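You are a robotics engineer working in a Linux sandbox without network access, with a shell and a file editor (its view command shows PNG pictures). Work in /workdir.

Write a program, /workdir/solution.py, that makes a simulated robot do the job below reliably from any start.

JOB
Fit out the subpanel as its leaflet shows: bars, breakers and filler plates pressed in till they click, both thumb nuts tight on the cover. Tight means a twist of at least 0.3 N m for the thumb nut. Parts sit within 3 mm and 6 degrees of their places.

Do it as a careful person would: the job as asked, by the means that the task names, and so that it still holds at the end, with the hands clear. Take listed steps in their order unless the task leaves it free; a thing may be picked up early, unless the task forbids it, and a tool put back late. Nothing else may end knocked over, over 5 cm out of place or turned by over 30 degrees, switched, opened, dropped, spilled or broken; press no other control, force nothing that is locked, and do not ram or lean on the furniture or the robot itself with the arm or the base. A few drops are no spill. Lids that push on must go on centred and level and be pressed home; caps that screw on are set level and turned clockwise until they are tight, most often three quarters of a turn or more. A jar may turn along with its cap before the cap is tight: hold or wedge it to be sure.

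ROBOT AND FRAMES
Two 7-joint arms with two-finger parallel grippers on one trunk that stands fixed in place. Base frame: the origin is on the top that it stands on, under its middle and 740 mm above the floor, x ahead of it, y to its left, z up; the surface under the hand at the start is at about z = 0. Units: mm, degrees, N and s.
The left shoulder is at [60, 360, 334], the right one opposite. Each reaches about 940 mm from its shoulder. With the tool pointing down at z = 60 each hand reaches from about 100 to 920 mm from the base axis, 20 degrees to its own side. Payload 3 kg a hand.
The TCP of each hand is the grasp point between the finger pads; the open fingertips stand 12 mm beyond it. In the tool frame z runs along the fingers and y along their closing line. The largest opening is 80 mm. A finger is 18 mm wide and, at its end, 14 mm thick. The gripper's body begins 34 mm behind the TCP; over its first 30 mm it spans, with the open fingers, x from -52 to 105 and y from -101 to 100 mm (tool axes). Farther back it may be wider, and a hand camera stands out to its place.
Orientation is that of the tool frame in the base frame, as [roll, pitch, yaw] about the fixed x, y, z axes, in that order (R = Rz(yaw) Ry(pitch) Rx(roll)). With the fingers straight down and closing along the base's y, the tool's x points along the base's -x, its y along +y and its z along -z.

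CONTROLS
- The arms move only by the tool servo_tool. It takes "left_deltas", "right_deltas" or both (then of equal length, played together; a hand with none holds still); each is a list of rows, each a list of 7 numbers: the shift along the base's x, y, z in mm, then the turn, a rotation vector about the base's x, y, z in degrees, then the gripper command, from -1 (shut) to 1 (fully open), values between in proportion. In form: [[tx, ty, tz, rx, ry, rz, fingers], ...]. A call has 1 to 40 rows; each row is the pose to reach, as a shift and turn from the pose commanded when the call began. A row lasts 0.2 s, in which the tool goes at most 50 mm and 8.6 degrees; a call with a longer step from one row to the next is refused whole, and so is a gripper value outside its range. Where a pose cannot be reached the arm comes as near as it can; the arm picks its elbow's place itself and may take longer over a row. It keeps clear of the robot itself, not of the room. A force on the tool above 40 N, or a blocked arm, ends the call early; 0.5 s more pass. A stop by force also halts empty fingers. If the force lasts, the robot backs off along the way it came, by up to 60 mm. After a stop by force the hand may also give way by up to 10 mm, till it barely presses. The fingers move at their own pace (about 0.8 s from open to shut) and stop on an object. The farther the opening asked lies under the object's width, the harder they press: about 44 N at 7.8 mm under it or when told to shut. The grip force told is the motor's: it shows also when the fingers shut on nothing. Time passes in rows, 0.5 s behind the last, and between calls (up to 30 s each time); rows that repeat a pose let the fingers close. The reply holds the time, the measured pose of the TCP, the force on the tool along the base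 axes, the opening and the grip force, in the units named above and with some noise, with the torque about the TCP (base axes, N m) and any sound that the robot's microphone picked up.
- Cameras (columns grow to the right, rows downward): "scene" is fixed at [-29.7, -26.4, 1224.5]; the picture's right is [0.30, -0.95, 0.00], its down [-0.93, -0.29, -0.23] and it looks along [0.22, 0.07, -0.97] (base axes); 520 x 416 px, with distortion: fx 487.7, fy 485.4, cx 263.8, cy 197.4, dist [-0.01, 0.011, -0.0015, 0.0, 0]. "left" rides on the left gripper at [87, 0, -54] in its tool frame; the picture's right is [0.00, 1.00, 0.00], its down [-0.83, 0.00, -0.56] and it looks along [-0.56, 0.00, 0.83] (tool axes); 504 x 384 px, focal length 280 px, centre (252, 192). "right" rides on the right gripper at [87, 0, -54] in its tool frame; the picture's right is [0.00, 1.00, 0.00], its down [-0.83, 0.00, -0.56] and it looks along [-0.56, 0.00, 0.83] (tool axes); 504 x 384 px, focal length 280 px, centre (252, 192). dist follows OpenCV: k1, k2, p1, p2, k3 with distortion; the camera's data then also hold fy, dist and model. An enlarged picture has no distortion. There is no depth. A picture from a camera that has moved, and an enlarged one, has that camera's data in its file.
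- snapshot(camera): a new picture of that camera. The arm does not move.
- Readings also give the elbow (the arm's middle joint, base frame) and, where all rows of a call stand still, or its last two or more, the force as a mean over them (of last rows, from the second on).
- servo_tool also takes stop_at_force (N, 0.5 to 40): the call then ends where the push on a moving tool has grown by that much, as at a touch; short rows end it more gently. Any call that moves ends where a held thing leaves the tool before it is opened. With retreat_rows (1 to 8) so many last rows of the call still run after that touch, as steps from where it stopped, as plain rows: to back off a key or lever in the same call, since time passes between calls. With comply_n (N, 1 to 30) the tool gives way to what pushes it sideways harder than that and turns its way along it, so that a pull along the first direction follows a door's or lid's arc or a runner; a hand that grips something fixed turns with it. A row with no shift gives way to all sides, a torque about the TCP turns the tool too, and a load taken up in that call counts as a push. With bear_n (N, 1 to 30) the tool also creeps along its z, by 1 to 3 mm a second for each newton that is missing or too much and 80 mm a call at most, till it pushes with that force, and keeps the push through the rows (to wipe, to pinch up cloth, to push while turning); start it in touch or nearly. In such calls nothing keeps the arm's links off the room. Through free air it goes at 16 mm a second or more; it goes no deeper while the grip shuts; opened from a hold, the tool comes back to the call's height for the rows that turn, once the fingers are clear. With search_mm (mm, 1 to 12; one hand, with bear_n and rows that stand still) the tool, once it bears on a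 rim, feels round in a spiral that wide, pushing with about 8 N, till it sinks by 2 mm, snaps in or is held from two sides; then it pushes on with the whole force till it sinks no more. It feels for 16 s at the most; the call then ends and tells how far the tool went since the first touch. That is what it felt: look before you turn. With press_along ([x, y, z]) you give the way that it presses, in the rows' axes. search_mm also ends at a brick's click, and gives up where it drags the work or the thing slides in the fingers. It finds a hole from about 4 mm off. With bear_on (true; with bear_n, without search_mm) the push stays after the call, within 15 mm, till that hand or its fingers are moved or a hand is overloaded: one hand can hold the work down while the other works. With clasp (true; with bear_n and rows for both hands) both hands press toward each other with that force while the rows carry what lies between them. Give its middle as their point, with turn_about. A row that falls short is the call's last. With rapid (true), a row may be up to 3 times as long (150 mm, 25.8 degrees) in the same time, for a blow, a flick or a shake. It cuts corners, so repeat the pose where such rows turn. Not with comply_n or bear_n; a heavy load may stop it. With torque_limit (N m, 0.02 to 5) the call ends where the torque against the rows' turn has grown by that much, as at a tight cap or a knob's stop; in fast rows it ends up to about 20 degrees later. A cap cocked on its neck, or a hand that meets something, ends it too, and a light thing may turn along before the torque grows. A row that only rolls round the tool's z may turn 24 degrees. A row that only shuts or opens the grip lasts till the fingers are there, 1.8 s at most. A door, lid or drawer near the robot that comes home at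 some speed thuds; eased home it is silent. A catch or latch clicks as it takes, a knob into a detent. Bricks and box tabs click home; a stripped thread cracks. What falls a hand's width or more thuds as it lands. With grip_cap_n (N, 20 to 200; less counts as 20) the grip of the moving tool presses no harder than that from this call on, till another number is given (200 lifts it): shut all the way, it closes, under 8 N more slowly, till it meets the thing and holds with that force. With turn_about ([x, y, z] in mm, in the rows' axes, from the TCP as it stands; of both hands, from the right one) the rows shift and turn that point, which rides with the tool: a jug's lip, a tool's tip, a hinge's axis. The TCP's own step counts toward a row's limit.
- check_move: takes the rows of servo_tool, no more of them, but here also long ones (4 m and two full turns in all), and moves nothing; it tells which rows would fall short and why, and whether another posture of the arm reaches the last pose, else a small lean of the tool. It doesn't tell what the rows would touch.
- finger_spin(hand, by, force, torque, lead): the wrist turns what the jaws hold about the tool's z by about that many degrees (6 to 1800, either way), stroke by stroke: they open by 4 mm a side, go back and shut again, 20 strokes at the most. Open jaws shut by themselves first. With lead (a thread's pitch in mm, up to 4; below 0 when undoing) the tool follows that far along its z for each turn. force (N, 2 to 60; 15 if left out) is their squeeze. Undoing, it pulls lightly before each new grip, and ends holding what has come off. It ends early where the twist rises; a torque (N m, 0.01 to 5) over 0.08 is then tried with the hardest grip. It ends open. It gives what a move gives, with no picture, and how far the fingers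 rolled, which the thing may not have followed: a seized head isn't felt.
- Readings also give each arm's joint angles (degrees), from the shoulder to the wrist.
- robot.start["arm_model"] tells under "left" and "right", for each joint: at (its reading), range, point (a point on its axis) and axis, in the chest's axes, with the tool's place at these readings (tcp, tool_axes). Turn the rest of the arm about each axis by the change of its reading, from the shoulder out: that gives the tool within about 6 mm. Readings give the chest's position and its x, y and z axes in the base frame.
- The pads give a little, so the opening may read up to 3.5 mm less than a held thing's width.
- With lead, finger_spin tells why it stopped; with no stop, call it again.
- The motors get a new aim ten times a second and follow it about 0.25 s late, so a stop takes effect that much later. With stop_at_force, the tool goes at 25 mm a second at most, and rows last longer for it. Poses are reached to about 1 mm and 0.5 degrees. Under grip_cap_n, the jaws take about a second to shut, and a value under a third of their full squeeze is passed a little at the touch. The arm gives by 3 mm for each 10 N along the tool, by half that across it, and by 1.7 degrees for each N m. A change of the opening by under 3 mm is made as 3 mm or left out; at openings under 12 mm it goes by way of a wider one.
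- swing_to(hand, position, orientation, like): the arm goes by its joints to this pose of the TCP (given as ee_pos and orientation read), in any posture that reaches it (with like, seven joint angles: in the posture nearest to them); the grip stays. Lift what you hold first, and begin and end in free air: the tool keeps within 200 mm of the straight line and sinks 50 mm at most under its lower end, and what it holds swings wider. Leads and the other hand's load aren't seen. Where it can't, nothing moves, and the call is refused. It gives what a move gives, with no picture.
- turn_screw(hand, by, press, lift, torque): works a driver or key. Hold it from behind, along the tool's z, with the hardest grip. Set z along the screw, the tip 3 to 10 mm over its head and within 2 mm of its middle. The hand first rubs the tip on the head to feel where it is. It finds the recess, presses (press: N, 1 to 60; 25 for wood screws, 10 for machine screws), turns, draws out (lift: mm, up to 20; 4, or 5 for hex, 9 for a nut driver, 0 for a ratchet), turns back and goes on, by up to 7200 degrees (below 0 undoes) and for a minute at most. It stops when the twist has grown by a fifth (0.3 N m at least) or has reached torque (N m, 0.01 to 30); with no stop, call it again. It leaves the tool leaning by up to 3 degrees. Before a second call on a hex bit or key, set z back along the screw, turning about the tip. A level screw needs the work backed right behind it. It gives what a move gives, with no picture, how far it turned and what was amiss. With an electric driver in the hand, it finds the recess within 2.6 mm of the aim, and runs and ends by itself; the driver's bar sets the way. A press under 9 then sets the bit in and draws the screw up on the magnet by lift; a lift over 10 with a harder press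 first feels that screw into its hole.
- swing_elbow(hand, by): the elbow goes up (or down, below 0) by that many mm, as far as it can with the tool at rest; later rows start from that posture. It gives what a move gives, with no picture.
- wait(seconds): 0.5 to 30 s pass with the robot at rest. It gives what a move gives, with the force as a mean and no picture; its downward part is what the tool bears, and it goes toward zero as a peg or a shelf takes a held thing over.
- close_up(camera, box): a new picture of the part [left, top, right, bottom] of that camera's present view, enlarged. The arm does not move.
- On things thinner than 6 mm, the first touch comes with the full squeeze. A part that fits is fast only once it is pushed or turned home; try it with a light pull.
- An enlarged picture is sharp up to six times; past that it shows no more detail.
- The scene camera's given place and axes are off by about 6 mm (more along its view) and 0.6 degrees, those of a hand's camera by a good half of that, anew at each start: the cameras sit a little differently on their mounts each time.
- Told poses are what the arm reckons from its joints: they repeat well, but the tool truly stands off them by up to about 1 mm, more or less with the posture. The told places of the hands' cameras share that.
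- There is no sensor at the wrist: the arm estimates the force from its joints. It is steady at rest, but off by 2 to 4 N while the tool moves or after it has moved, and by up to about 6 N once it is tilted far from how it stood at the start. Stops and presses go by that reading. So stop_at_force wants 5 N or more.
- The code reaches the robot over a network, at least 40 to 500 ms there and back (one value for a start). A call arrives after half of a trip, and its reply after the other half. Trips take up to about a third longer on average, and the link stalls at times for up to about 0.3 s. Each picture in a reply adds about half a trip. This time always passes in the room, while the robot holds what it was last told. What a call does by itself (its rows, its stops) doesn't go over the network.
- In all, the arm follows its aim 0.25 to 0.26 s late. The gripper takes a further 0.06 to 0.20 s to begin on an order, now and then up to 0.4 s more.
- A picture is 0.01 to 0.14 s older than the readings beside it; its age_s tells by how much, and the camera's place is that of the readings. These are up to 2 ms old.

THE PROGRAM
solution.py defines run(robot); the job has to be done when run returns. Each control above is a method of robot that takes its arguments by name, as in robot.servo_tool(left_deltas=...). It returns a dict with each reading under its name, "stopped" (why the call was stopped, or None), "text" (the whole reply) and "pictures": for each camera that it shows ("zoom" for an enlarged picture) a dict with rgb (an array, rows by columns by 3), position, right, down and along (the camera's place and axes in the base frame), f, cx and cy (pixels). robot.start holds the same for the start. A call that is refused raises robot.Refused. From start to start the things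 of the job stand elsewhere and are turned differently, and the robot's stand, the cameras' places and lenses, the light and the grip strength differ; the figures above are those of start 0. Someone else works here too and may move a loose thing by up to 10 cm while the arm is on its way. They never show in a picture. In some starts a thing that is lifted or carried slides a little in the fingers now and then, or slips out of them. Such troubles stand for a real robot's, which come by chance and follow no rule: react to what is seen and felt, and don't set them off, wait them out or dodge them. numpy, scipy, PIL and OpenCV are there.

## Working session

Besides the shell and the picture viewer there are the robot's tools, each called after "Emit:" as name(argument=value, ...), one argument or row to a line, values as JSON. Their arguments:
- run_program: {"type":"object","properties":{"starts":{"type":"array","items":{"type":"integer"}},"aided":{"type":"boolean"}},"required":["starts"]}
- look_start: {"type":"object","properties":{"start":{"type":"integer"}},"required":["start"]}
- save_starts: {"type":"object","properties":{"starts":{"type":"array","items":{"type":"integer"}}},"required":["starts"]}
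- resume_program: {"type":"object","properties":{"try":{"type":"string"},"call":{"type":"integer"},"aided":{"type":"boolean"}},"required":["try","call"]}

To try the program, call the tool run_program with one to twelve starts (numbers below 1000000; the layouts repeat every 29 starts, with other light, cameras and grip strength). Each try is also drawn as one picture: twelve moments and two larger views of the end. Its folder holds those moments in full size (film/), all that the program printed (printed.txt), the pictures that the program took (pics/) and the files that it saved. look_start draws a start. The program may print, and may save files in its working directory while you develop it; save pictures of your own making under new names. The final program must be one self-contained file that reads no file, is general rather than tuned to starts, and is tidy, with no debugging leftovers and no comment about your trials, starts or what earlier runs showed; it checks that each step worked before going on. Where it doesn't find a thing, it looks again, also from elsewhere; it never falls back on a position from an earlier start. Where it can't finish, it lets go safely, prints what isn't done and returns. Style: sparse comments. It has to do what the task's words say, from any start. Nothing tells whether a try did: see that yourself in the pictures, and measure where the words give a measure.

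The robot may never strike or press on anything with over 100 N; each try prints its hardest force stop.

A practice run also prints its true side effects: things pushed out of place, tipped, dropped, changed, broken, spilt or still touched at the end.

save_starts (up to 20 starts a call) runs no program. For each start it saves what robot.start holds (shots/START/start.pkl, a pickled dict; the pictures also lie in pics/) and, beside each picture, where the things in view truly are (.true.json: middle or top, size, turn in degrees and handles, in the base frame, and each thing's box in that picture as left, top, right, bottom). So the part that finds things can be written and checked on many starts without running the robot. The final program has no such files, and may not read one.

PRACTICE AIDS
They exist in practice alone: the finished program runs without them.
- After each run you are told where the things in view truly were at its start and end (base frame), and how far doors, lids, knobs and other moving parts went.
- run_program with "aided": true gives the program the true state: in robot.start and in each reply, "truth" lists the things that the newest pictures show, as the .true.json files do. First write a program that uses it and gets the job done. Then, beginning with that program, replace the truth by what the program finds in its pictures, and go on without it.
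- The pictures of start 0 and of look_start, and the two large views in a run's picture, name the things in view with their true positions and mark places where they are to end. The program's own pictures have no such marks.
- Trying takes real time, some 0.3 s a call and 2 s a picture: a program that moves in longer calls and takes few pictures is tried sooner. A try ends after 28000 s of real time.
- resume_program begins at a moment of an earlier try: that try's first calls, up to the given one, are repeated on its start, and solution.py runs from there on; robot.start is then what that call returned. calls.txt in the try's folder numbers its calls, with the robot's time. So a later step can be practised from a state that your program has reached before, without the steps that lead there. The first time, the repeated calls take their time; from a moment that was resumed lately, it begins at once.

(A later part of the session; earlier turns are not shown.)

Emit:
run_program(
  starts=[88,89,90,92,93,94,95,96,97,100,105,106],
  aided=true,
)

```text
start 88: the program ran to its end; ended at 2451 s after 984 calls; force stops 0; side effects: none; picture: runs/026_start88/film.png
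truly, at the start (base frame, mm): subpanel cover middle [304.0, 595.0, 24.0], turned 59.0 degrees; white neutral bar middle [528.0, 253.0, 7.0], turned -84.0 degrees; green ground bar middle [447.0, 96.0, 12.0], turned -94.0 degrees; white main breaker middle [171.0, 88.0, 25.0], turned 139.0 degrees; red breaker middle [537.0, 22.0, 12.0], turned 54.0 degrees; blue breaker middle [236.0, -222.0, 12.0], turned -112.0 degrees; blue breaker middle [493.0, -225.0, 12.0], turned 176.0 degrees; yellow breaker middle [329.0, -76.0, 12.0], turned 150.0 degrees; red breaker middle [612.0, -107.0, 12.0], turned -33.0 degrees; blue breaker middle [283.0, -331.0, 12.0], turned -99.0 degrees; filler plate middle [431.0, -52.0, 11.0], turned 62.0 degrees; thumb nut middle [474.0, 328.0, 9.0], turned -140.0 degrees; thumb nut middle [453.0, 267.0, 9.0], turned 137.0 degrees; subpanel leaflet middle [670.0, 220.0, 133.0], turned -90.0 degrees; cover rest middle [308.0, 513.0, 9.0], turned -100.0 degrees
truly, at the end (base frame, mm): subpanel cover middle [325.0, 201.0, 75.0], turned -90.0 degrees; white neutral bar middle [273.0, 266.0, 42.0], turned 90.0 degrees; green ground bar middle [273.0, 134.0, 42.0], turned 90.0 degrees; white main breaker middle [353.0, 302.0, 51.0], turned -90.0 degrees; red breaker middle [353.0, 162.0, 51.0], turned -90.0 degrees; blue breaker middle [353.0, 213.0, 51.0], turned -91.0 degrees; blue breaker middle [353.0, 238.0, 51.0], turned -90.0 degrees; yellow breaker middle [353.0, 187.0, 51.0], turned -90.0 degrees; red breaker middle [353.0, 264.0, 51.0], turned -90.0 degrees; blue breaker middle [353.0, 137.0, 51.0], turned -90.0 degrees; filler plate middle [353.0, 112.0, 69.0], turned 90.0 degrees; filler plate middle [353.0, 86.0, 69.0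], turned -90.0 degrees; thumb nut middle [305.0, 351.0, 74.0], turned 88.0 degrees; thumb nut middle [305.0, 49.0, 74.0], turned 138.0 degrees
The subpanel is fitted out.

start 89: the program ran to its end; ended at 842 s after 449 calls; force stops 0; side effects: none; picture: runs/026_start89/film.png
truly, at the start (base frame, mm): subpanel cover middle [251.0, 452.0, 26.0], turned 104.0 degrees; white neutral bar middle [441.0, 200.0, 7.0], turned 84.0 degrees; green ground bar middle [505.0, -6.0, 7.0], turned 53.0 degrees; white main breaker middle [220.0, -207.0, 25.0], turned -163.0 degrees; red breaker middle [154.0, 72.0, 12.0], turned 97.0 degrees; blue breaker middle [544.0, -185.0, 12.0], turned -152.0 degrees; blue breaker middle [241.0, -349.0, 12.0], turned 37.0 degrees; yellow breaker middle [427.0, -111.0, 12.0], turned -150.0 degrees; red breaker middle [469.0, -310.0, 12.0], turned -169.0 degrees; blue breaker middle [410.0, -198.0, 12.0], turned 153.0 degrees; filler plate middle [317.0, -147.0, 11.0], turned 62.0 degrees; filler plate middle [409.0, -391.0, 11.0], turned 109.0 degrees; thumb nut middle [496.0, 202.0, 9.0], turned 154.0 degrees; thumb nut middle [464.0, 92.0, 9.0], turned -122.0 degrees; subpanel leaflet middle [671.0, 108.0, 133.0], turned -90.0 degrees; manifold leaflet middle [886.0, 130.0, 133.0], turned 90.0 degrees
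truly, at the end (base frame, mm): subpanel cover middle [251.0, 452.0, 26.0], turned 104.0 degrees; white neutral bar middle [441.0, 200.0, 7.0], turned 84.0 degrees; green ground bar middle [505.0, -6.0, 7.0], turned 53.0 degrees; white main breaker middle [220.0, -207.0, 25.0], turned -163.0 degrees; red breaker middle [154.0, 72.0, 12.0], turned 97.0 degrees; blue breaker middle [544.0, -185.0, 12.0], turned -152.0 degrees; blue breaker middle [241.0, -349.0, 12.0], turned 37.0 degrees; yellow breaker middle [427.0, -111.0, 12.0], turned -150.0 degrees; red breaker middle [469.0, -310.0, 12.0], turned -169.0 degrees; blue breaker middle [410.0, -198.0, 12.0], turned 153.0 degrees; filler plate middle [317.0, -147.0, 11.0], turned 62.0 degrees; filler plate middle [409.0, -391.0, 11.0], turned 109.0 degrees; thumb nut middle [501.0, 300.0, 9.0], turned -86.0 degrees; thumb nut middle [539.0, 400.0, 9.0], turned -112.0 degrees
Not done: it took too many moves, so these are not fitted: white bar, green bar, main breaker, red breaker, blue breaker, blue breaker, yellow breaker, red breaker, blue breaker, cover, thumb nut, thumb nut, filler plate, filler plate.

start 90: the program ran to its end; ended at 3011 s after 1518 calls; force stops 2, the hardest at 47 N; side effects: none; picture: runs/026_start90/film.png
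truly, at the start (base frame, mm): subpanel cover middle [304.0, 543.0, 31.0], turned 170.0 degrees; white neutral bar middle [452.0, 200.0, 7.0], turned 94.0 degrees; green ground bar middle [502.0, -4.0, 7.0], turned 108.0 degrees; white main breaker middle [642.0, 25.0, 25.0], turned 12.0 degrees; red breaker middle [244.0, -226.0, 12.0], turned 11.0 degrees; blue breaker middle [364.0, -98.0, 12.0], turned -118.0 degrees; blue breaker middle [134.0, 24.0, 12.0], turned -141.0 degrees; yellow breaker middle [365.0, -3.0, 12.0], turned 126.0 degrees; red breaker middle [346.0, -213.0, 12.0], turned 116.0 degrees; blue breaker middle [263.0, -355.0, 12.0], turned -134.0 degrees; filler plate middle [131.0, 215.0, 11.0], turned 36.0 degrees; filler plate middle [573.0, -223.0, 11.0], turned -27.0 degrees; thumb nut middle [472.0, 372.0, 9.0], turned -177.0 degrees; thumb nut middle [441.0, 305.0, 9.0], turned 35.0 degrees; subpanel leaflet middle [618.0, 307.0, 133.0], turned -89.0 degrees; cover rest middle [334.0, 505.0, 9.0], turned -87.0 degrees
truly, at the end (base frame, mm): subpanel cover middle [325.0, 199.0, 75.0], turned -90.0 degrees; white main breaker middle [353.0, 301.0, 52.0], turned -89.0 degrees; red breaker middle [353.0, 162.0, 51.0], turned -91.0 degrees; blue breaker middle [353.0, 237.0, 51.0], turned -90.0 degrees; blue breaker middle [353.0, 212.0, 51.0], turned -90.0 degrees; yellow breaker middle [353.0, 187.0, 51.0], turned -90.0 degrees; red breaker middle [353.0, 263.0, 51.0], turned -89.0 degrees; blue breaker middle [353.0, 136.0, 51.0], turned -91.0 degrees; filler plate middle [131.0, 215.0, 11.0], turned 36.0 degrees; filler plate middle [573.0, -223.0, 11.0], turned -27.0 degrees; thumb nut middle [305.0, 351.0, 74.0], turned 32.0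 degrees; thumb nut middle [422.0, -120.0, 9.0], turned 14.0 degrees
Not done: the thumb nut did not go onto its stud, so these are not fitted: thumb nut, thumb nut, filler plate, filler plate.

start 92: the program ran to its end; ended at 2795 s after 1373 calls; force stops 1, the hardest at 40 N; side effects: none; picture: runs/026_start92/film.png
truly, at the start (base frame, mm): subpanel cover middle [393.0, 627.0, 24.0], turned -105.0 degrees; white neutral bar middle [441.0, 271.0, 8.0], turned -73.0 degrees; green ground bar middle [501.0, 35.0, 7.0], turned -174.0 degrees; white main breaker middle [605.0, -58.0, 25.0], turned -44.0 degrees; red breaker middle [178.0, -209.0, 12.0], turned -82.0 degrees; blue breaker middle [358.0, -128.0, 12.0], turned -83.0 degrees; blue breaker middle [319.0, 8.0, 35.0], turned 102.0 degrees; yellow breaker middle [461.0, -263.0, 12.0], turned -173.0 degrees; red breaker middle [268.0, -324.0, 12.0], turned 53.0 degrees; blue breaker middle [468.0, -94.0, 12.0], turned 83.0 degrees; filler plate middle [160.0, 10.0, 11.0], turned -170.0 degrees; filler plate middle [152.0, -66.0, 11.0], turned 63.0 degrees; thumb nut middle [471.0, 148.0, 9.0], turned 161.0 degrees; thumb nut middle [503.0, 309.0, 9.0], turned 59.0 degrees; subpanel leaflet middle [659.0, 289.0, 133.0], turned -90.0 degrees; cover rest middle [389.0, 525.0, 9.0], turned -104.0 degrees
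truly, at the end (base frame, mm): subpanel cover middle [325.0, 201.0, 75.0], turned -90.0 degrees; white main breaker middle [353.0, 301.0, 52.0], turned -90.0 degrees; red breaker middle [353.0, 162.0, 51.0], turned -91.0 degrees; blue breaker middle [353.0, 213.0, 51.0], turned -90.0 degrees; blue breaker middle [353.0, 238.0, 51.0], turned -90.0 degrees; yellow breaker middle [353.0, 187.0, 51.0], turned -91.0 degrees; red breaker middle [353.0, 263.0, 51.0], turned -90.0 degrees; blue breaker middle [353.0, 136.0, 51.0], turned -90.0 degrees; filler plate middle [160.0, 10.0, 11.0], turned -170.0 degrees; filler plate middle [152.0, -66.0, 11.0], turned 63.0 degrees; thumb nut middle [480.0, -160.0, 9.0], turned -164.0 degrees; thumb nut middle [305.0, 351.0, 74.0], turned -33.0 degrees
Not done: the thumb nut did not go onto its stud, so these are not fitted: thumb nut, thumb nut, filler plate, filler plate.

start 93: the program ran to its end; ended at 853 s after 474 calls; force stops 1, the hardest at 62 N; side effects: none; picture: runs/026_start93/film.png
truly, at the start (base frame, mm): subpanel cover middle [393.0, 634.0, 30.0], turned 179.0 degrees; white neutral bar middle [474.0, 271.0, 7.0], turned 137.0 degrees; green ground bar middle [490.0, 134.0, 7.0], turned -177.0 degrees; red breaker middle [423.0, -51.0, 12.0], turned -106.0 degrees; blue breaker middle [564.0, -47.0, 12.0], turned 47.0 degrees; blue breaker middle [625.0, -175.0, 12.0], turned 179.0 degrees; yellow breaker middle [478.0, -159.0, 12.0], turned -79.0 degrees; red breaker middle [236.0, -285.0, 12.0], turned -15.0 degrees; blue breaker middle [489.0, -255.0, 12.0], turned 109.0 degrees; filler plate middle [249.0, -180.0, 11.0], turned 15.0 degrees; thumb nut middle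 [504.0, 357.0, 9.0], turned -28.0 degrees; subpanel leaflet middle [664.0, 240.0, 133.0], turned -90.0 degrees; cover rest middle [399.0, 541.0, 9.0], turned -96.0 degrees; manifold leaflet middle [886.0, 230.0, 133.0], turned 90.0 degrees
truly, at the end (base frame, mm): subpanel cover middle [393.0, 634.0, 30.0], turned 179.0 degrees; white neutral bar middle [303.0, -60.0, 7.0], turned -60.0 degrees; green ground bar middle [490.0, 134.0, 7.0], turned -177.0 degrees; white main breaker middle [97.0, 126.0, 25.0], turned -172.0 degrees; red breaker middle [423.0, -51.0, 12.0], turned -106.0 degrees; blue breaker middle [564.0, -47.0, 12.0], turned 47.0 degrees; blue breaker middle [625.0, -175.0, 12.0], turned 179.0 degrees; yellow breaker middle [478.0, -159.0, 12.0], turned -79.0 degrees; red breaker middle [236.0, -285.0, 12.0], turned -15.0 degrees; blue breaker middle [489.0, -255.0, 12.0], turned 109.0 degrees; filler plate middle [249.0, -180.0, 11.0], turned 15.0 degrees; thumb nut middle [504.0, 357.0, 9.0], turned -28.0 degrees; cover rest middle [399.0, 541.0, 9.0], turned -96.0 degrees
Not done: the white bar lies differently, so these are not fitted: white bar, green bar, main breaker, red breaker, blue breaker, blue breaker, yellow breaker, red breaker, blue breaker, cover, thumb nut, thumb nut, filler plate, filler plate.

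start 94: the program ran to its end; ended at 1143 s after 667 calls; force stops 0; side effects: none; picture: runs/026_start94/film.png
truly, at the start (base frame, mm): subpanel cover middle [261.0, 619.0, 30.0], turned -170.0 degrees; white neutral bar middle [506.0, 265.0, 7.0], turned -119.0 degrees; green ground bar middle [558.0, -111.0, 7.0], turned -40.0 degrees; white main breaker middle [486.0, 103.0, 25.0], turned 103.0 degrees; red breaker middle [139.0, 203.0, 12.0], turned 65.0 degrees; blue breaker middle [396.0, -133.0, 12.0], turned -157.0 degrees; blue breaker middle [246.0, -238.0, 12.0], turned -174.0 degrees; yellow breaker middle [355.0, -331.0, 12.0], turned 119.0 degrees; red breaker middle [558.0, -215.0, 12.0], turned -46.0 degrees; blue breaker middle [224.0, -117.0, 12.0], turned -131.0 degrees; filler plate middle [327.0, -37.0, 11.0], turned 166.0 degrees; filler plate middle [454.0, -14.0, 11.0], turned -6.0 degrees; thumb nut middle [438.0, 220.0, 9.0], turned -47.0 degrees; thumb nut middle [344.0, 408.0, 9.0], turned -169.0 degrees; cover rest middle [282.0, 529.0, 9.0], turned -92.0 degrees; subpanel leaflet middle [666.0, 263.0, 133.0], turned -88.0 degrees
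truly, at the end (base frame, mm): subpanel cover middle [261.0, 619.0, 30.0], turned -170.0 degrees; white neutral bar middle [515.0, 420.0, 7.0], turned 165.0 degrees; green ground bar middle [558.0, -111.0, 7.0], turned -40.0 degrees; white main breaker middle [486.0, 103.0, 25.0], turned 103.0 degrees; red breaker middle [139.0, 203.0, 12.0], turned 65.0 degrees; blue breaker middle [396.0, -133.0, 12.0], turned -157.0 degrees; blue breaker middle [246.0, -238.0, 12.0], turned -174.0 degrees; yellow breaker middle [355.0, -331.0, 12.0], turned 119.0 degrees; red breaker middle [558.0, -215.0, 12.0], turned -46.0 degrees; blue breaker middle [224.0, -117.0, 12.0], turned -131.0 degrees; filler plate middle [336.0, -19.0, 11.0], turned 154.0 degrees; filler plate middle [454.0, -14.0, 11.0], turned -6.0 degrees; thumb nut middle [438.0, 220.0, 9.0], turned -47.0 degrees; thumb nut middle [344.0, 408.0, 9.0], turned -169.0 degrees
Not done: the white bar was not passed over, so these are not fitted: white bar, green bar, main breaker, red breaker, blue breaker, blue breaker, yellow breaker, red breaker, blue breaker, cover, thumb nut, thumb nut, filler plate, filler plate.

start 95: the program ran to its end; ended at 1967 s after 847 calls; force stops 0; side effects: none; picture: runs/026_start95/film.png
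truly, at the start (base frame, mm): subpanel cover middle [285.0, 400.0, 26.0], turned 80.0 degrees; white neutral bar middle [482.0, 70.0, 7.0], turned -138.0 degrees; green ground bar middle [469.0, -19.0, 7.0], turned 155.0 degrees; white main breaker middle [643.0, -228.0, 25.0], turned -101.0 degrees; red breaker middle [238.0, -467.0, 12.0], turned -60.0 degrees; blue breaker middle [362.0, -300.0, 12.0], turned 77.0 degrees; blue breaker middle [506.0, -166.0, 12.0], turned -27.0 degrees; yellow breaker middle [344.0, -218.0, 12.0], turned 94.0 degrees; red breaker middle [520.0, -263.0, 35.0], turned -97.0 degrees; blue breaker middle [539.0, -375.0, 12.0], turned 99.0 degrees; filler plate middle [433.0, -401.0, 11.0], turned 11.0 degrees; thumb nut middle [487.0, 147.0, 9.0], turned 110.0 degrees; thumb nut middle [515.0, -79.0, 9.0], turned 13.0 degrees; subpanel leaflet middle [662.0, 131.0, 133.0], turned -92.0 degrees; cover rest middle [371.0, 332.0, 9.0], turned -74.0 degrees; manifold leaflet middle [886.0, 30.0, 133.0], turned 90.0 degrees
truly, at the end (base frame, mm): subpanel cover middle [325.0, 1.0, 75.0], turned -90.0 degrees; white neutral bar middle [273.0, 66.0, 42.0], turned 90.0 degrees; white main breaker middle [353.0, 101.0, 52.0], turned -91.0 degrees; red breaker middle [353.0, -38.0, 51.0], turned -90.0 degrees; blue breaker middle [353.0, -63.0, 51.0], turned -90.0 degrees; blue breaker middle [353.0, 38.0, 51.0], turned -90.0 degrees; yellow breaker middle [353.0, -13.0, 51.0], turned -90.0 degrees; red breaker middle [353.0, 63.0, 51.0], turned -90.0 degrees; blue breaker middle [353.0, 13.0, 51.0], turned -90.0 degrees; filler plate middle [353.0, -88.0, 69.0], turned 90.0 degrees; filler plate middle [353.0, -113.0, 69.0], turned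 90.0 degrees; thumb nut middle [305.0, -151.0, 74.0], turned 54.0 degrees; thumb nut middle [305.0, 151.0, 74.0], turned 22.0 degrees
The subpanel is fitted out.

start 96: the program ran to its end; ended at 1033 s after 462 calls; force stops 0; side effects: none; picture: runs/026_start96/film.png
truly, at the start (base frame, mm): subpanel cover middle [343.0, 542.0, 31.0], turned -4.0 degrees; white neutral bar middle [502.0, 156.0, 7.0], turned 96.0 degrees; green ground bar middle [193.0, 253.0, 7.0], turned -103.0 degrees; white main breaker middle [101.0, -112.0, 25.0], turned -94.0 degrees; red breaker middle [561.0, -102.0, 12.0], turned -105.0 degrees; blue breaker middle [113.0, 84.0, 12.0], turned -12.0 degrees; blue breaker middle [365.0, -331.0, 12.0], turned 99.0 degrees; yellow breaker middle [497.0, 42.0, 12.0], turned -72.0 degrees; red breaker middle [473.0, -270.0, 12.0], turned -58.0 degrees; blue breaker middle [213.0, -238.0, 12.0], turned 127.0 degrees; filler plate middle [391.0, -47.0, 11.0], turned 81.0 degrees; filler plate middle [351.0, -128.0, 11.0], turned 53.0 degrees; thumb nut middle [495.0, 261.0, 9.0], turned -148.0 degrees; thumb nut middle [441.0, 269.0, 9.0], turned 67.0 degrees; subpanel leaflet middle [673.0, 193.0, 133.0], turned -90.0 degrees; manifold leaflet middle [886.0, 230.0, 133.0], turned 90.0 degrees
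truly, at the end (base frame, mm): subpanel cover middle [343.0, 542.0, 31.0], turned -4.0 degrees; white neutral bar middle [580.0, -340.0, 12.0], turned 3.0 degrees; green ground bar middle [193.0, 253.0, 7.0], turned -103.0 degrees; white main breaker middle [101.0, -112.0, 25.0], turned -94.0 degrees; red breaker middle [561.0, -102.0, 12.0], turned -105.0 degrees; blue breaker middle [113.0, 84.0, 12.0], turned -12.0 degrees; blue breaker middle [365.0, -331.0, 12.0], turned 99.0 degrees; yellow breaker middle [479.0, -61.0, 12.0], turned -71.0 degrees; red breaker middle [473.0, -270.0, 12.0], turned -58.0 degrees; blue breaker middle [213.0, -238.0, 12.0], turned 127.0 degrees; filler plate middle [391.0, -47.0, 11.0], turned 81.0 degrees; filler plate middle [351.0, -128.0, 11.0], turned 53.0 degrees; thumb nut middle [495.0, 261.0, 9.0], turned -148.0 degrees; thumb nut middle [441.0, 269.0, 9.0], turned 67.0 degrees
Not done: the white bar has slid in the fingers, so these are not fitted: white bar, green bar, main breaker, red breaker, blue breaker, blue breaker, yellow breaker, red breaker, blue breaker, cover, thumb nut, thumb nut, filler plate, filler plate.

start 97: the program ran to its end; ended at 1170 s after 484 calls; force stops 0; side effects: none; picture: runs/026_start97/film.png
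truly, at the start (base frame, mm): subpanel cover middle [294.0, 409.0, 25.0], turned 106.0 degrees; white neutral bar middle [495.0, 93.0, 7.0], turned 86.0 degrees; green ground bar middle [302.0, -322.0, 7.0], turned -116.0 degrees; red breaker middle [204.0, -345.0, 12.0], turned -73.0 degrees; blue breaker middle [162.0, -489.0, 12.0], turned -86.0 degrees; blue breaker middle [506.0, -205.0, 12.0], turned -89.0 degrees; yellow breaker middle [396.0, -374.0, 12.0], turned -154.0 degrees; red breaker middle [459.0, -491.0, 12.0], turned 129.0 degrees; blue breaker middle [616.0, -239.0, 12.0], turned 102.0 degrees; filler plate middle [180.0, -91.0, 11.0], turned -80.0 degrees; filler plate middle [396.0, -267.0, 11.0], turned -139.0 degrees; thumb nut middle [458.0, -53.0, 9.0], turned 178.0 degrees; subpanel leaflet middle [653.0, 77.0, 133.0], turned -84.0 degrees
truly, at the end (base frame, mm): subpanel cover middle [294.0, 409.0, 25.0], turned 106.0 degrees; white neutral bar middle [495.0, 93.0, 7.0], turned 86.0 degrees; green ground bar middle [302.0, -322.0, 7.0], turned -116.0 degrees; red breaker middle [204.0, -345.0, 12.0], turned -73.0 degrees; blue breaker middle [162.0, -489.0, 12.0], turned -86.0 degrees; blue breaker middle [500.0, -260.0, 12.0], turned 20.0 degrees; yellow breaker middle [396.0, -374.0, 12.0], turned -154.0 degrees; red breaker middle [459.0, -491.0, 12.0], turned 129.0 degrees; blue breaker middle [616.0, -239.0, 12.0], turned 102.0 degrees; filler plate middle [180.0, -91.0, 11.0], turned -80.0 degrees; filler plate middle [396.0, -267.0, 11.0], turned -139.0 degrees; thumb nut middle [580.0, 400.0, 9.0], turned -15.0 degrees; thumb nut middle [520.0, -340.0, 9.0], turned -174.0 degrees
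Not done: the thumb nut slipped out of the fingers, so these are not fitted: white bar, green bar, main breaker, red breaker, blue breaker, blue breaker, yellow breaker, red breaker, blue breaker, cover, thumb nut, thumb nut, filler plate, filler plate.

start 100: the program ran to its end; ended at 1229 s after 776 calls; force stops 0; side effects: none; picture: runs/026_start100/film.png
truly, at the start (base frame, mm): subpanel cover middle [331.0, 298.0, 29.0], turned -14.0 degrees; white neutral bar middle [500.0, -41.0, 7.0], turned 15.0 degrees; green ground bar middle [240.0, -279.0, 7.0], turned -66.0 degrees; white main breaker middle [527.0, -438.0, 25.0], turned -52.0 degrees; red breaker middle [508.0, -146.0, 12.0], turned 27.0 degrees; blue breaker middle [173.0, -469.0, 12.0], turned -128.0 degrees; blue breaker middle [400.0, -458.0, 12.0], turned -118.0 degrees; yellow breaker middle [359.0, -220.0, 12.0], turned -46.0 degrees; red breaker middle [355.0, -329.0, 12.0], turned -36.0 degrees; blue breaker middle [584.0, -269.0, 12.0], turned -112.0 degrees; filler plate middle [131.0, -50.0, 11.0], turned -135.0 degrees; thumb nut middle [476.0, 48.0, 9.0], turned -98.0 degrees; thumb nut middle [453.0, 138.0, 9.0], turned -16.0 degrees; subpanel leaflet middle [670.0, 31.0, 133.0], turned -90.0 degrees; manifold leaflet middle [886.0, 30.0, 133.0], turned 90.0 degrees; cover rest middle [407.0, 312.0, 9.0], turned -95.0 degrees
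truly, at the end (base frame, mm): subpanel cover middle [331.0, 298.0, 29.0], turned -14.0 degrees; white neutral bar middle [273.0, 66.0, 42.0], turned 90.0 degrees; green ground bar middle [240.0, -279.0, 7.0], turned -66.0 degrees; white main breaker middle [527.0, -438.0, 25.0], turned -52.0 degrees; red breaker middle [508.0, -146.0, 12.0], turned 27.0 degrees; blue breaker middle [173.0, -469.0, 12.0], turned -128.0 degrees; blue breaker middle [400.0, -458.0, 12.0], turned -118.0 degrees; yellow breaker middle [359.0, -220.0, 12.0], turned -46.0 degrees; red breaker middle [355.0, -329.0, 12.0], turned -36.0 degrees; blue breaker middle [584.0, -269.0, 12.0], turned -112.0 degrees; filler plate middle [61.0, -152.0, 11.0], turned 112.0 degrees; filler plate middle [131.0, -50.0, 11.0], turned -135.0 degrees; thumb nut middle [476.0, 48.0, 9.0], turned -98.0 degrees; thumb nut middle [453.0, 138.0, 9.0], turned -16.0 degrees
Not done: the green bar was missed, so these are not fitted: green bar, main breaker, red breaker, blue breaker, blue breaker, yellow breaker, red breaker, blue breaker, cover, thumb nut, thumb nut, filler plate, filler plate.

start 105: the program ran to its end; ended at 1123 s after 639 calls; force stops 1, the hardest at 40 N; side effects: none; picture: runs/026_start105/film.png
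truly, at the start (base frame, mm): subpanel cover middle [327.0, 497.0, 25.0], turned -69.0 degrees; white neutral bar middle [477.0, 186.0, 7.0], turned 179.0 degrees; white main breaker middle [313.0, -173.0, 25.0], turned 62.0 degrees; red breaker middle [398.0, -418.0, 12.0], turned 76.0 degrees; blue breaker middle [416.0, -292.0, 12.0], turned 47.0 degrees; blue breaker middle [443.0, -147.0, 12.0], turned 164.0 degrees; yellow breaker middle [492.0, 27.0, 12.0], turned -93.0 degrees; blue breaker middle [558.0, -183.0, 12.0], turned 16.0 degrees; filler plate middle [499.0, -55.0, 11.0], turned 94.0 degrees; thumb nut middle [409.0, 305.0, 9.0], turned -83.0 degrees; thumb nut middle [481.0, 125.0, 9.0], turned -105.0 degrees; subpanel leaflet middle [663.0, 130.0, 133.0], turned -90.0 degrees; cover rest middle [313.0, 429.0, 9.0], turned -83.0 degrees
truly, at the end (base frame, mm): subpanel cover middle [327.0, 497.0, 25.0], turned -69.0 degrees; white neutral bar middle [273.0, 166.0, 42.0], turned -90.0 degrees; green ground bar middle [159.0, 227.0, 7.0], turned 4.0 degrees; white main breaker middle [313.0, -173.0, 25.0], turned 62.0 degrees; red breaker middle [398.0, -418.0, 12.0], turned 76.0 degrees; blue breaker middle [416.0, -292.0, 12.0], turned 47.0 degrees; blue breaker middle [443.0, -147.0, 12.0], turned 164.0 degrees; yellow breaker middle [492.0, 27.0, 12.0], turned -93.0 degrees; blue breaker middle [558.0, -183.0, 12.0], turned 16.0 degrees; filler plate middle [149.0, -17.0, 11.0], turned -141.0 degrees; filler plate middle [499.0, -55.0, 11.0], turned 94.0 degrees; thumb nut middle [409.0, 305.0, 9.0], turned -83.0 degrees; thumb nut middle [481.0, 125.0, 9.0], turned -105.0 degrees
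Not done: swing_to was refused: it found no way there; nothing moved, so these are not fitted: green bar, main breaker, red breaker, blue breaker, blue breaker, yellow breaker, red breaker, blue breaker, cover, thumb nut, thumb nut, filler plate, filler plate.

start 106: the program ran to its end; ended at 2789 s after 1953 calls; force stops 0; side effects: none; picture: runs/026_start106/film.png
truly, at the start (base frame, mm): subpanel cover middle [396.0, 526.0, 26.0], turned -87.0 degrees; white neutral bar middle [485.0, 241.0, 7.0], turned 83.0 degrees; green ground bar middle [425.0, 3.0, 7.0], turned -103.0 degrees; white main breaker middle [216.0, -202.0, 25.0], turned 120.0 degrees; red breaker middle [459.0, -265.0, 12.0], turned 152.0 degrees; blue breaker middle [512.0, -144.0, 12.0], turned -172.0 degrees; blue breaker middle [275.0, -392.0, 12.0], turned -174.0 degrees; yellow breaker middle [340.0, -279.0, 12.0], turned -98.0 degrees; red breaker middle [443.0, -136.0, 12.0], turned 10.0 degrees; blue breaker middle [227.0, -96.0, 35.0], turned -69.0 degrees; thumb nut middle [417.0, 128.0, 9.0], turned 85.0 degrees; thumb nut middle [416.0, 290.0, 9.0], turned -63.0 degrees; subpanel leaflet middle [614.0, 140.0, 133.0], turned -90.0 degrees; manifold leaflet middle [836.0, 130.0, 133.0], turned 90.0 degrees
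truly, at the end (base frame, mm): subpanel cover middle [396.0, 526.0, 26.0], turned -87.0 degrees; white neutral bar middle [485.0, 241.0, 7.0], turned 83.0 degrees; green ground bar middle [425.0, 3.0, 7.0], turned -103.0 degrees; white main breaker middle [216.0, -202.0, 25.0], turned 120.0 degrees; red breaker middle [459.0, -265.0, 12.0], turned 152.0 degrees; blue breaker middle [512.0, -144.0, 12.0], turned -172.0 degrees; blue breaker middle [275.0, -392.0, 12.0], turned -174.0 degrees; yellow breaker middle [340.0, -279.0, 12.0], turned -98.0 degrees; red breaker middle [443.0, -136.0, 12.0], turned 10.0 degrees; thumb nut middle [440.0, 139.0, 9.0], turned -80.0 degrees; thumb nut middle [416.0, 290.0, 9.0], turned -63.0 degrees
Not done: no white bar was found, so these are not fitted: white bar, green bar, main breaker, red breaker, blue breaker, blue breaker, yellow breaker, red breaker, blue breaker, cover, thumb nut, thumb nut, filler plate, filler plate.
```

```bash
cd /workdir && ls && wc -l src/*.py
```

```text
__pycache__
at.sh
ba.py
bak
base.py
build.sh
cam.py
dev.py
ed.py
lg.sh
lg2.sh
mont.py
pics
runs
shots
show.py
sm.py
solution.py
src
start0
tmp
vw.py
    71 src/a_head.py
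    81 src/b_kin.py
   208 src/c_shapes.py
   220 src/d_view.py
   219 src/e_find.py
    42 src/f_clear.py
   255 src/g_arm.py
   175 src/h_room.py
   196 src/i_grasp.py
   173 src/j_hands.py
   216 src/k_job.py
   102 src/x_dev.py
  1958 total
```

```bash
cd /workdir && cat sm.py at.sh vw.py ed.py build.sh && ls runs 2>/dev/null | tail -20; ls -d */026* 026* 2>/dev/null
```

```text
#!/usr/bin/env python3
"""sm.py RUNGLOB : compact summary of a run's logs"""
import sys,glob,re,os
for d in sorted(glob.glob('/workdir/runs/'+sys.argv[1]),key=lambda d:(d.split('_')[0],int(d.split('start')[-1]))):
    if not os.path.exists(d+'/log.txt'): continue
    L=open(d+'/log.txt').read().split('\n'); out=[]; t=0; hard=0
    for l in L:
        m=re.match(r'# \d+ [lr] \S+ ([\d.]+) ',l)
        if m: t=float(m[1])
        m=re.search(r'hardest at (\d+)',l)
        if m and int(m[1])>hard:
            hard=int(m[1])
            if hard>38: out.append(f'[{hard}N@{l.split()[1]}]')
        if l.startswith('>> put_in'):
            m=re.match(r'>> put_in (.*) call (\d+)',l); out.append('| '+''.join(w[0] for w in m[1].split()).upper()+m[2])
        elif l.startswith('>> '):
            k={'pick':'p','hand_over':'h','set_down':'d','seat':'s','drag':'G','take_stock':'.'}.get(l.split()[1],'?')
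            if out and re.fullmatch(r'[phdsG.?]+',out[-1]): out[-1]+=k
            else: out.append(k)
        elif l.startswith('SETBACK'): out.append('<'+re.sub(r'the (\w+ )?(bar|breaker|nut|plate|cover) ','',l[8:])[:44]+'>')
        elif l.startswith(('CRASH','AUDIT BAD','AUDIT MISSED')): out.append('\n    '+l[:400]+'\n   ')
        elif l.startswith('END'): out.append(l)
    p=open(d+'/printed.txt').read().strip().split('\n') if os.path.exists(d+'/printed.txt') else ['']
    s=' '.join(out); W=int(os.environ.get('W',900))
    print(os.path.basename(d),f't={t:.0f}',s if len(s)<W else s[:W*2//3]+' ... '+s[-W//3:],'::',p[-1][:110])
#!/bin/bash
# at.sh RUN from to : log lines between two call numbers
awk -v a=$2 -v b=$3 '/^#/{n=$2} n>=a-1&&n<=b' /workdir/runs/$1/log.txt | grep -vE "^#.* (travel<|move<grip)${4:+|$4}" | sed -E 's/  */ /g; s/stops so far: [0-9]*(, the hardest at [0-9]* N)?//; s/; the commanded pose is now the measured one//; s/\(the readings are from after the stop\)//; s/\[ /[/g; s/\{.stop_at_force.: ([0-9]*)[.0]*\}/s\1/' | cut -c1-${W:-220}
"""vw.py RUN cols scale n n n : pictures with the believed things (before the picture) drawn -> tmp/a.png"""
from dev import *
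run='runs/'+sys.argv[1]; R={r['n']:r for r in records(run)}; ims=[]; ns=sorted(R)
for a in sys.argv[4:]:
    raw=a.endswith('r'); n=int(a.rstrip('r')); n=min(ns,key=lambda k:abs(k-n)); r=R[n]; v=rview(r); T=rthings(r); sc=float(sys.argv[3])*504/v.size[0]
    im=cv2.resize(v.rgb[:,:,::-1],None,fx=sc,fy=sc,interpolation=cv2.INTER_AREA)
    if not raw:
        for t in ([Thing(r['load'][0],v.fingers.pose@r['load'][1])] if r['load'] else T[5:]):
            try: im=overlay(v,t,[o for o in T if o is not t],scale=sc,im=im)
            except Exception as e: pass
    cv2.putText(im,f"{n} {r['hand'][0]} {r['who'][5:]}",(3,14),0,.45,(0,255,255),1); ims.append(im)
c=int(sys.argv[2]); h,w=max(i.shape[0] for i in ims),max(i.shape[1] for i in ims); M=np.zeros((h*-(-len(ims)//c),w*c,3),np.uint8)
for k,i in enumerate(ims): M[k//c*h:k//c*h+i.shape[0],k%c*w:k%c*w+i.shape[1]]=i
cv2.imwrite('tmp/a.png',M)
def sub(p,*pairs):
    import glob
    p=glob.glob('/workdir/src/'+p+'_*.py')[0] if len(p)==1 else p
    s=open(p).read()
    for a,b in zip(pairs[::2],pairs[1::2]):
        if isinstance(a,tuple):
            assert s.count(a[0])==1,(p,a,s.count(a[0])); i=s.index(a[0]); j=s.index(a[1],i+1) if a[1] else len(s); s=s[:i]+b+s[j:]
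        else:
            assert s.count(a)==1,(p,a,s.count(a)); s=s.replace(a,b)
    open(p,'w').write(s)
#!/bin/bash
# build.sh            -> final solution.py ; build.sh dev [exp.py] -> with logging (+ experiment's run())
cd /workdir
if [ "$1" = dev ]; then cat src/[a-w]_*.py src/x_dev.py $2 > solution.py; else cat src/[a-w]_*.py > solution.py; fi
python3 -m py_compile solution.py && wc -l solution.py
024_start4
024_start5
025_start0
025_start10
025_start12
025_start13
025_start4
025_start6
026_start100
026_start105
026_start106
026_start88
026_start89
026_start90
026_start92
026_start93
026_start94
026_start95
026_start96
026_start97
runs/026_start100
runs/026_start105
runs/026_start106
runs/026_start88
runs/026_start89
runs/026_start90
runs/026_start92
runs/026_start93
runs/026_start94
runs/026_start95
runs/026_start96
runs/026_start97
```

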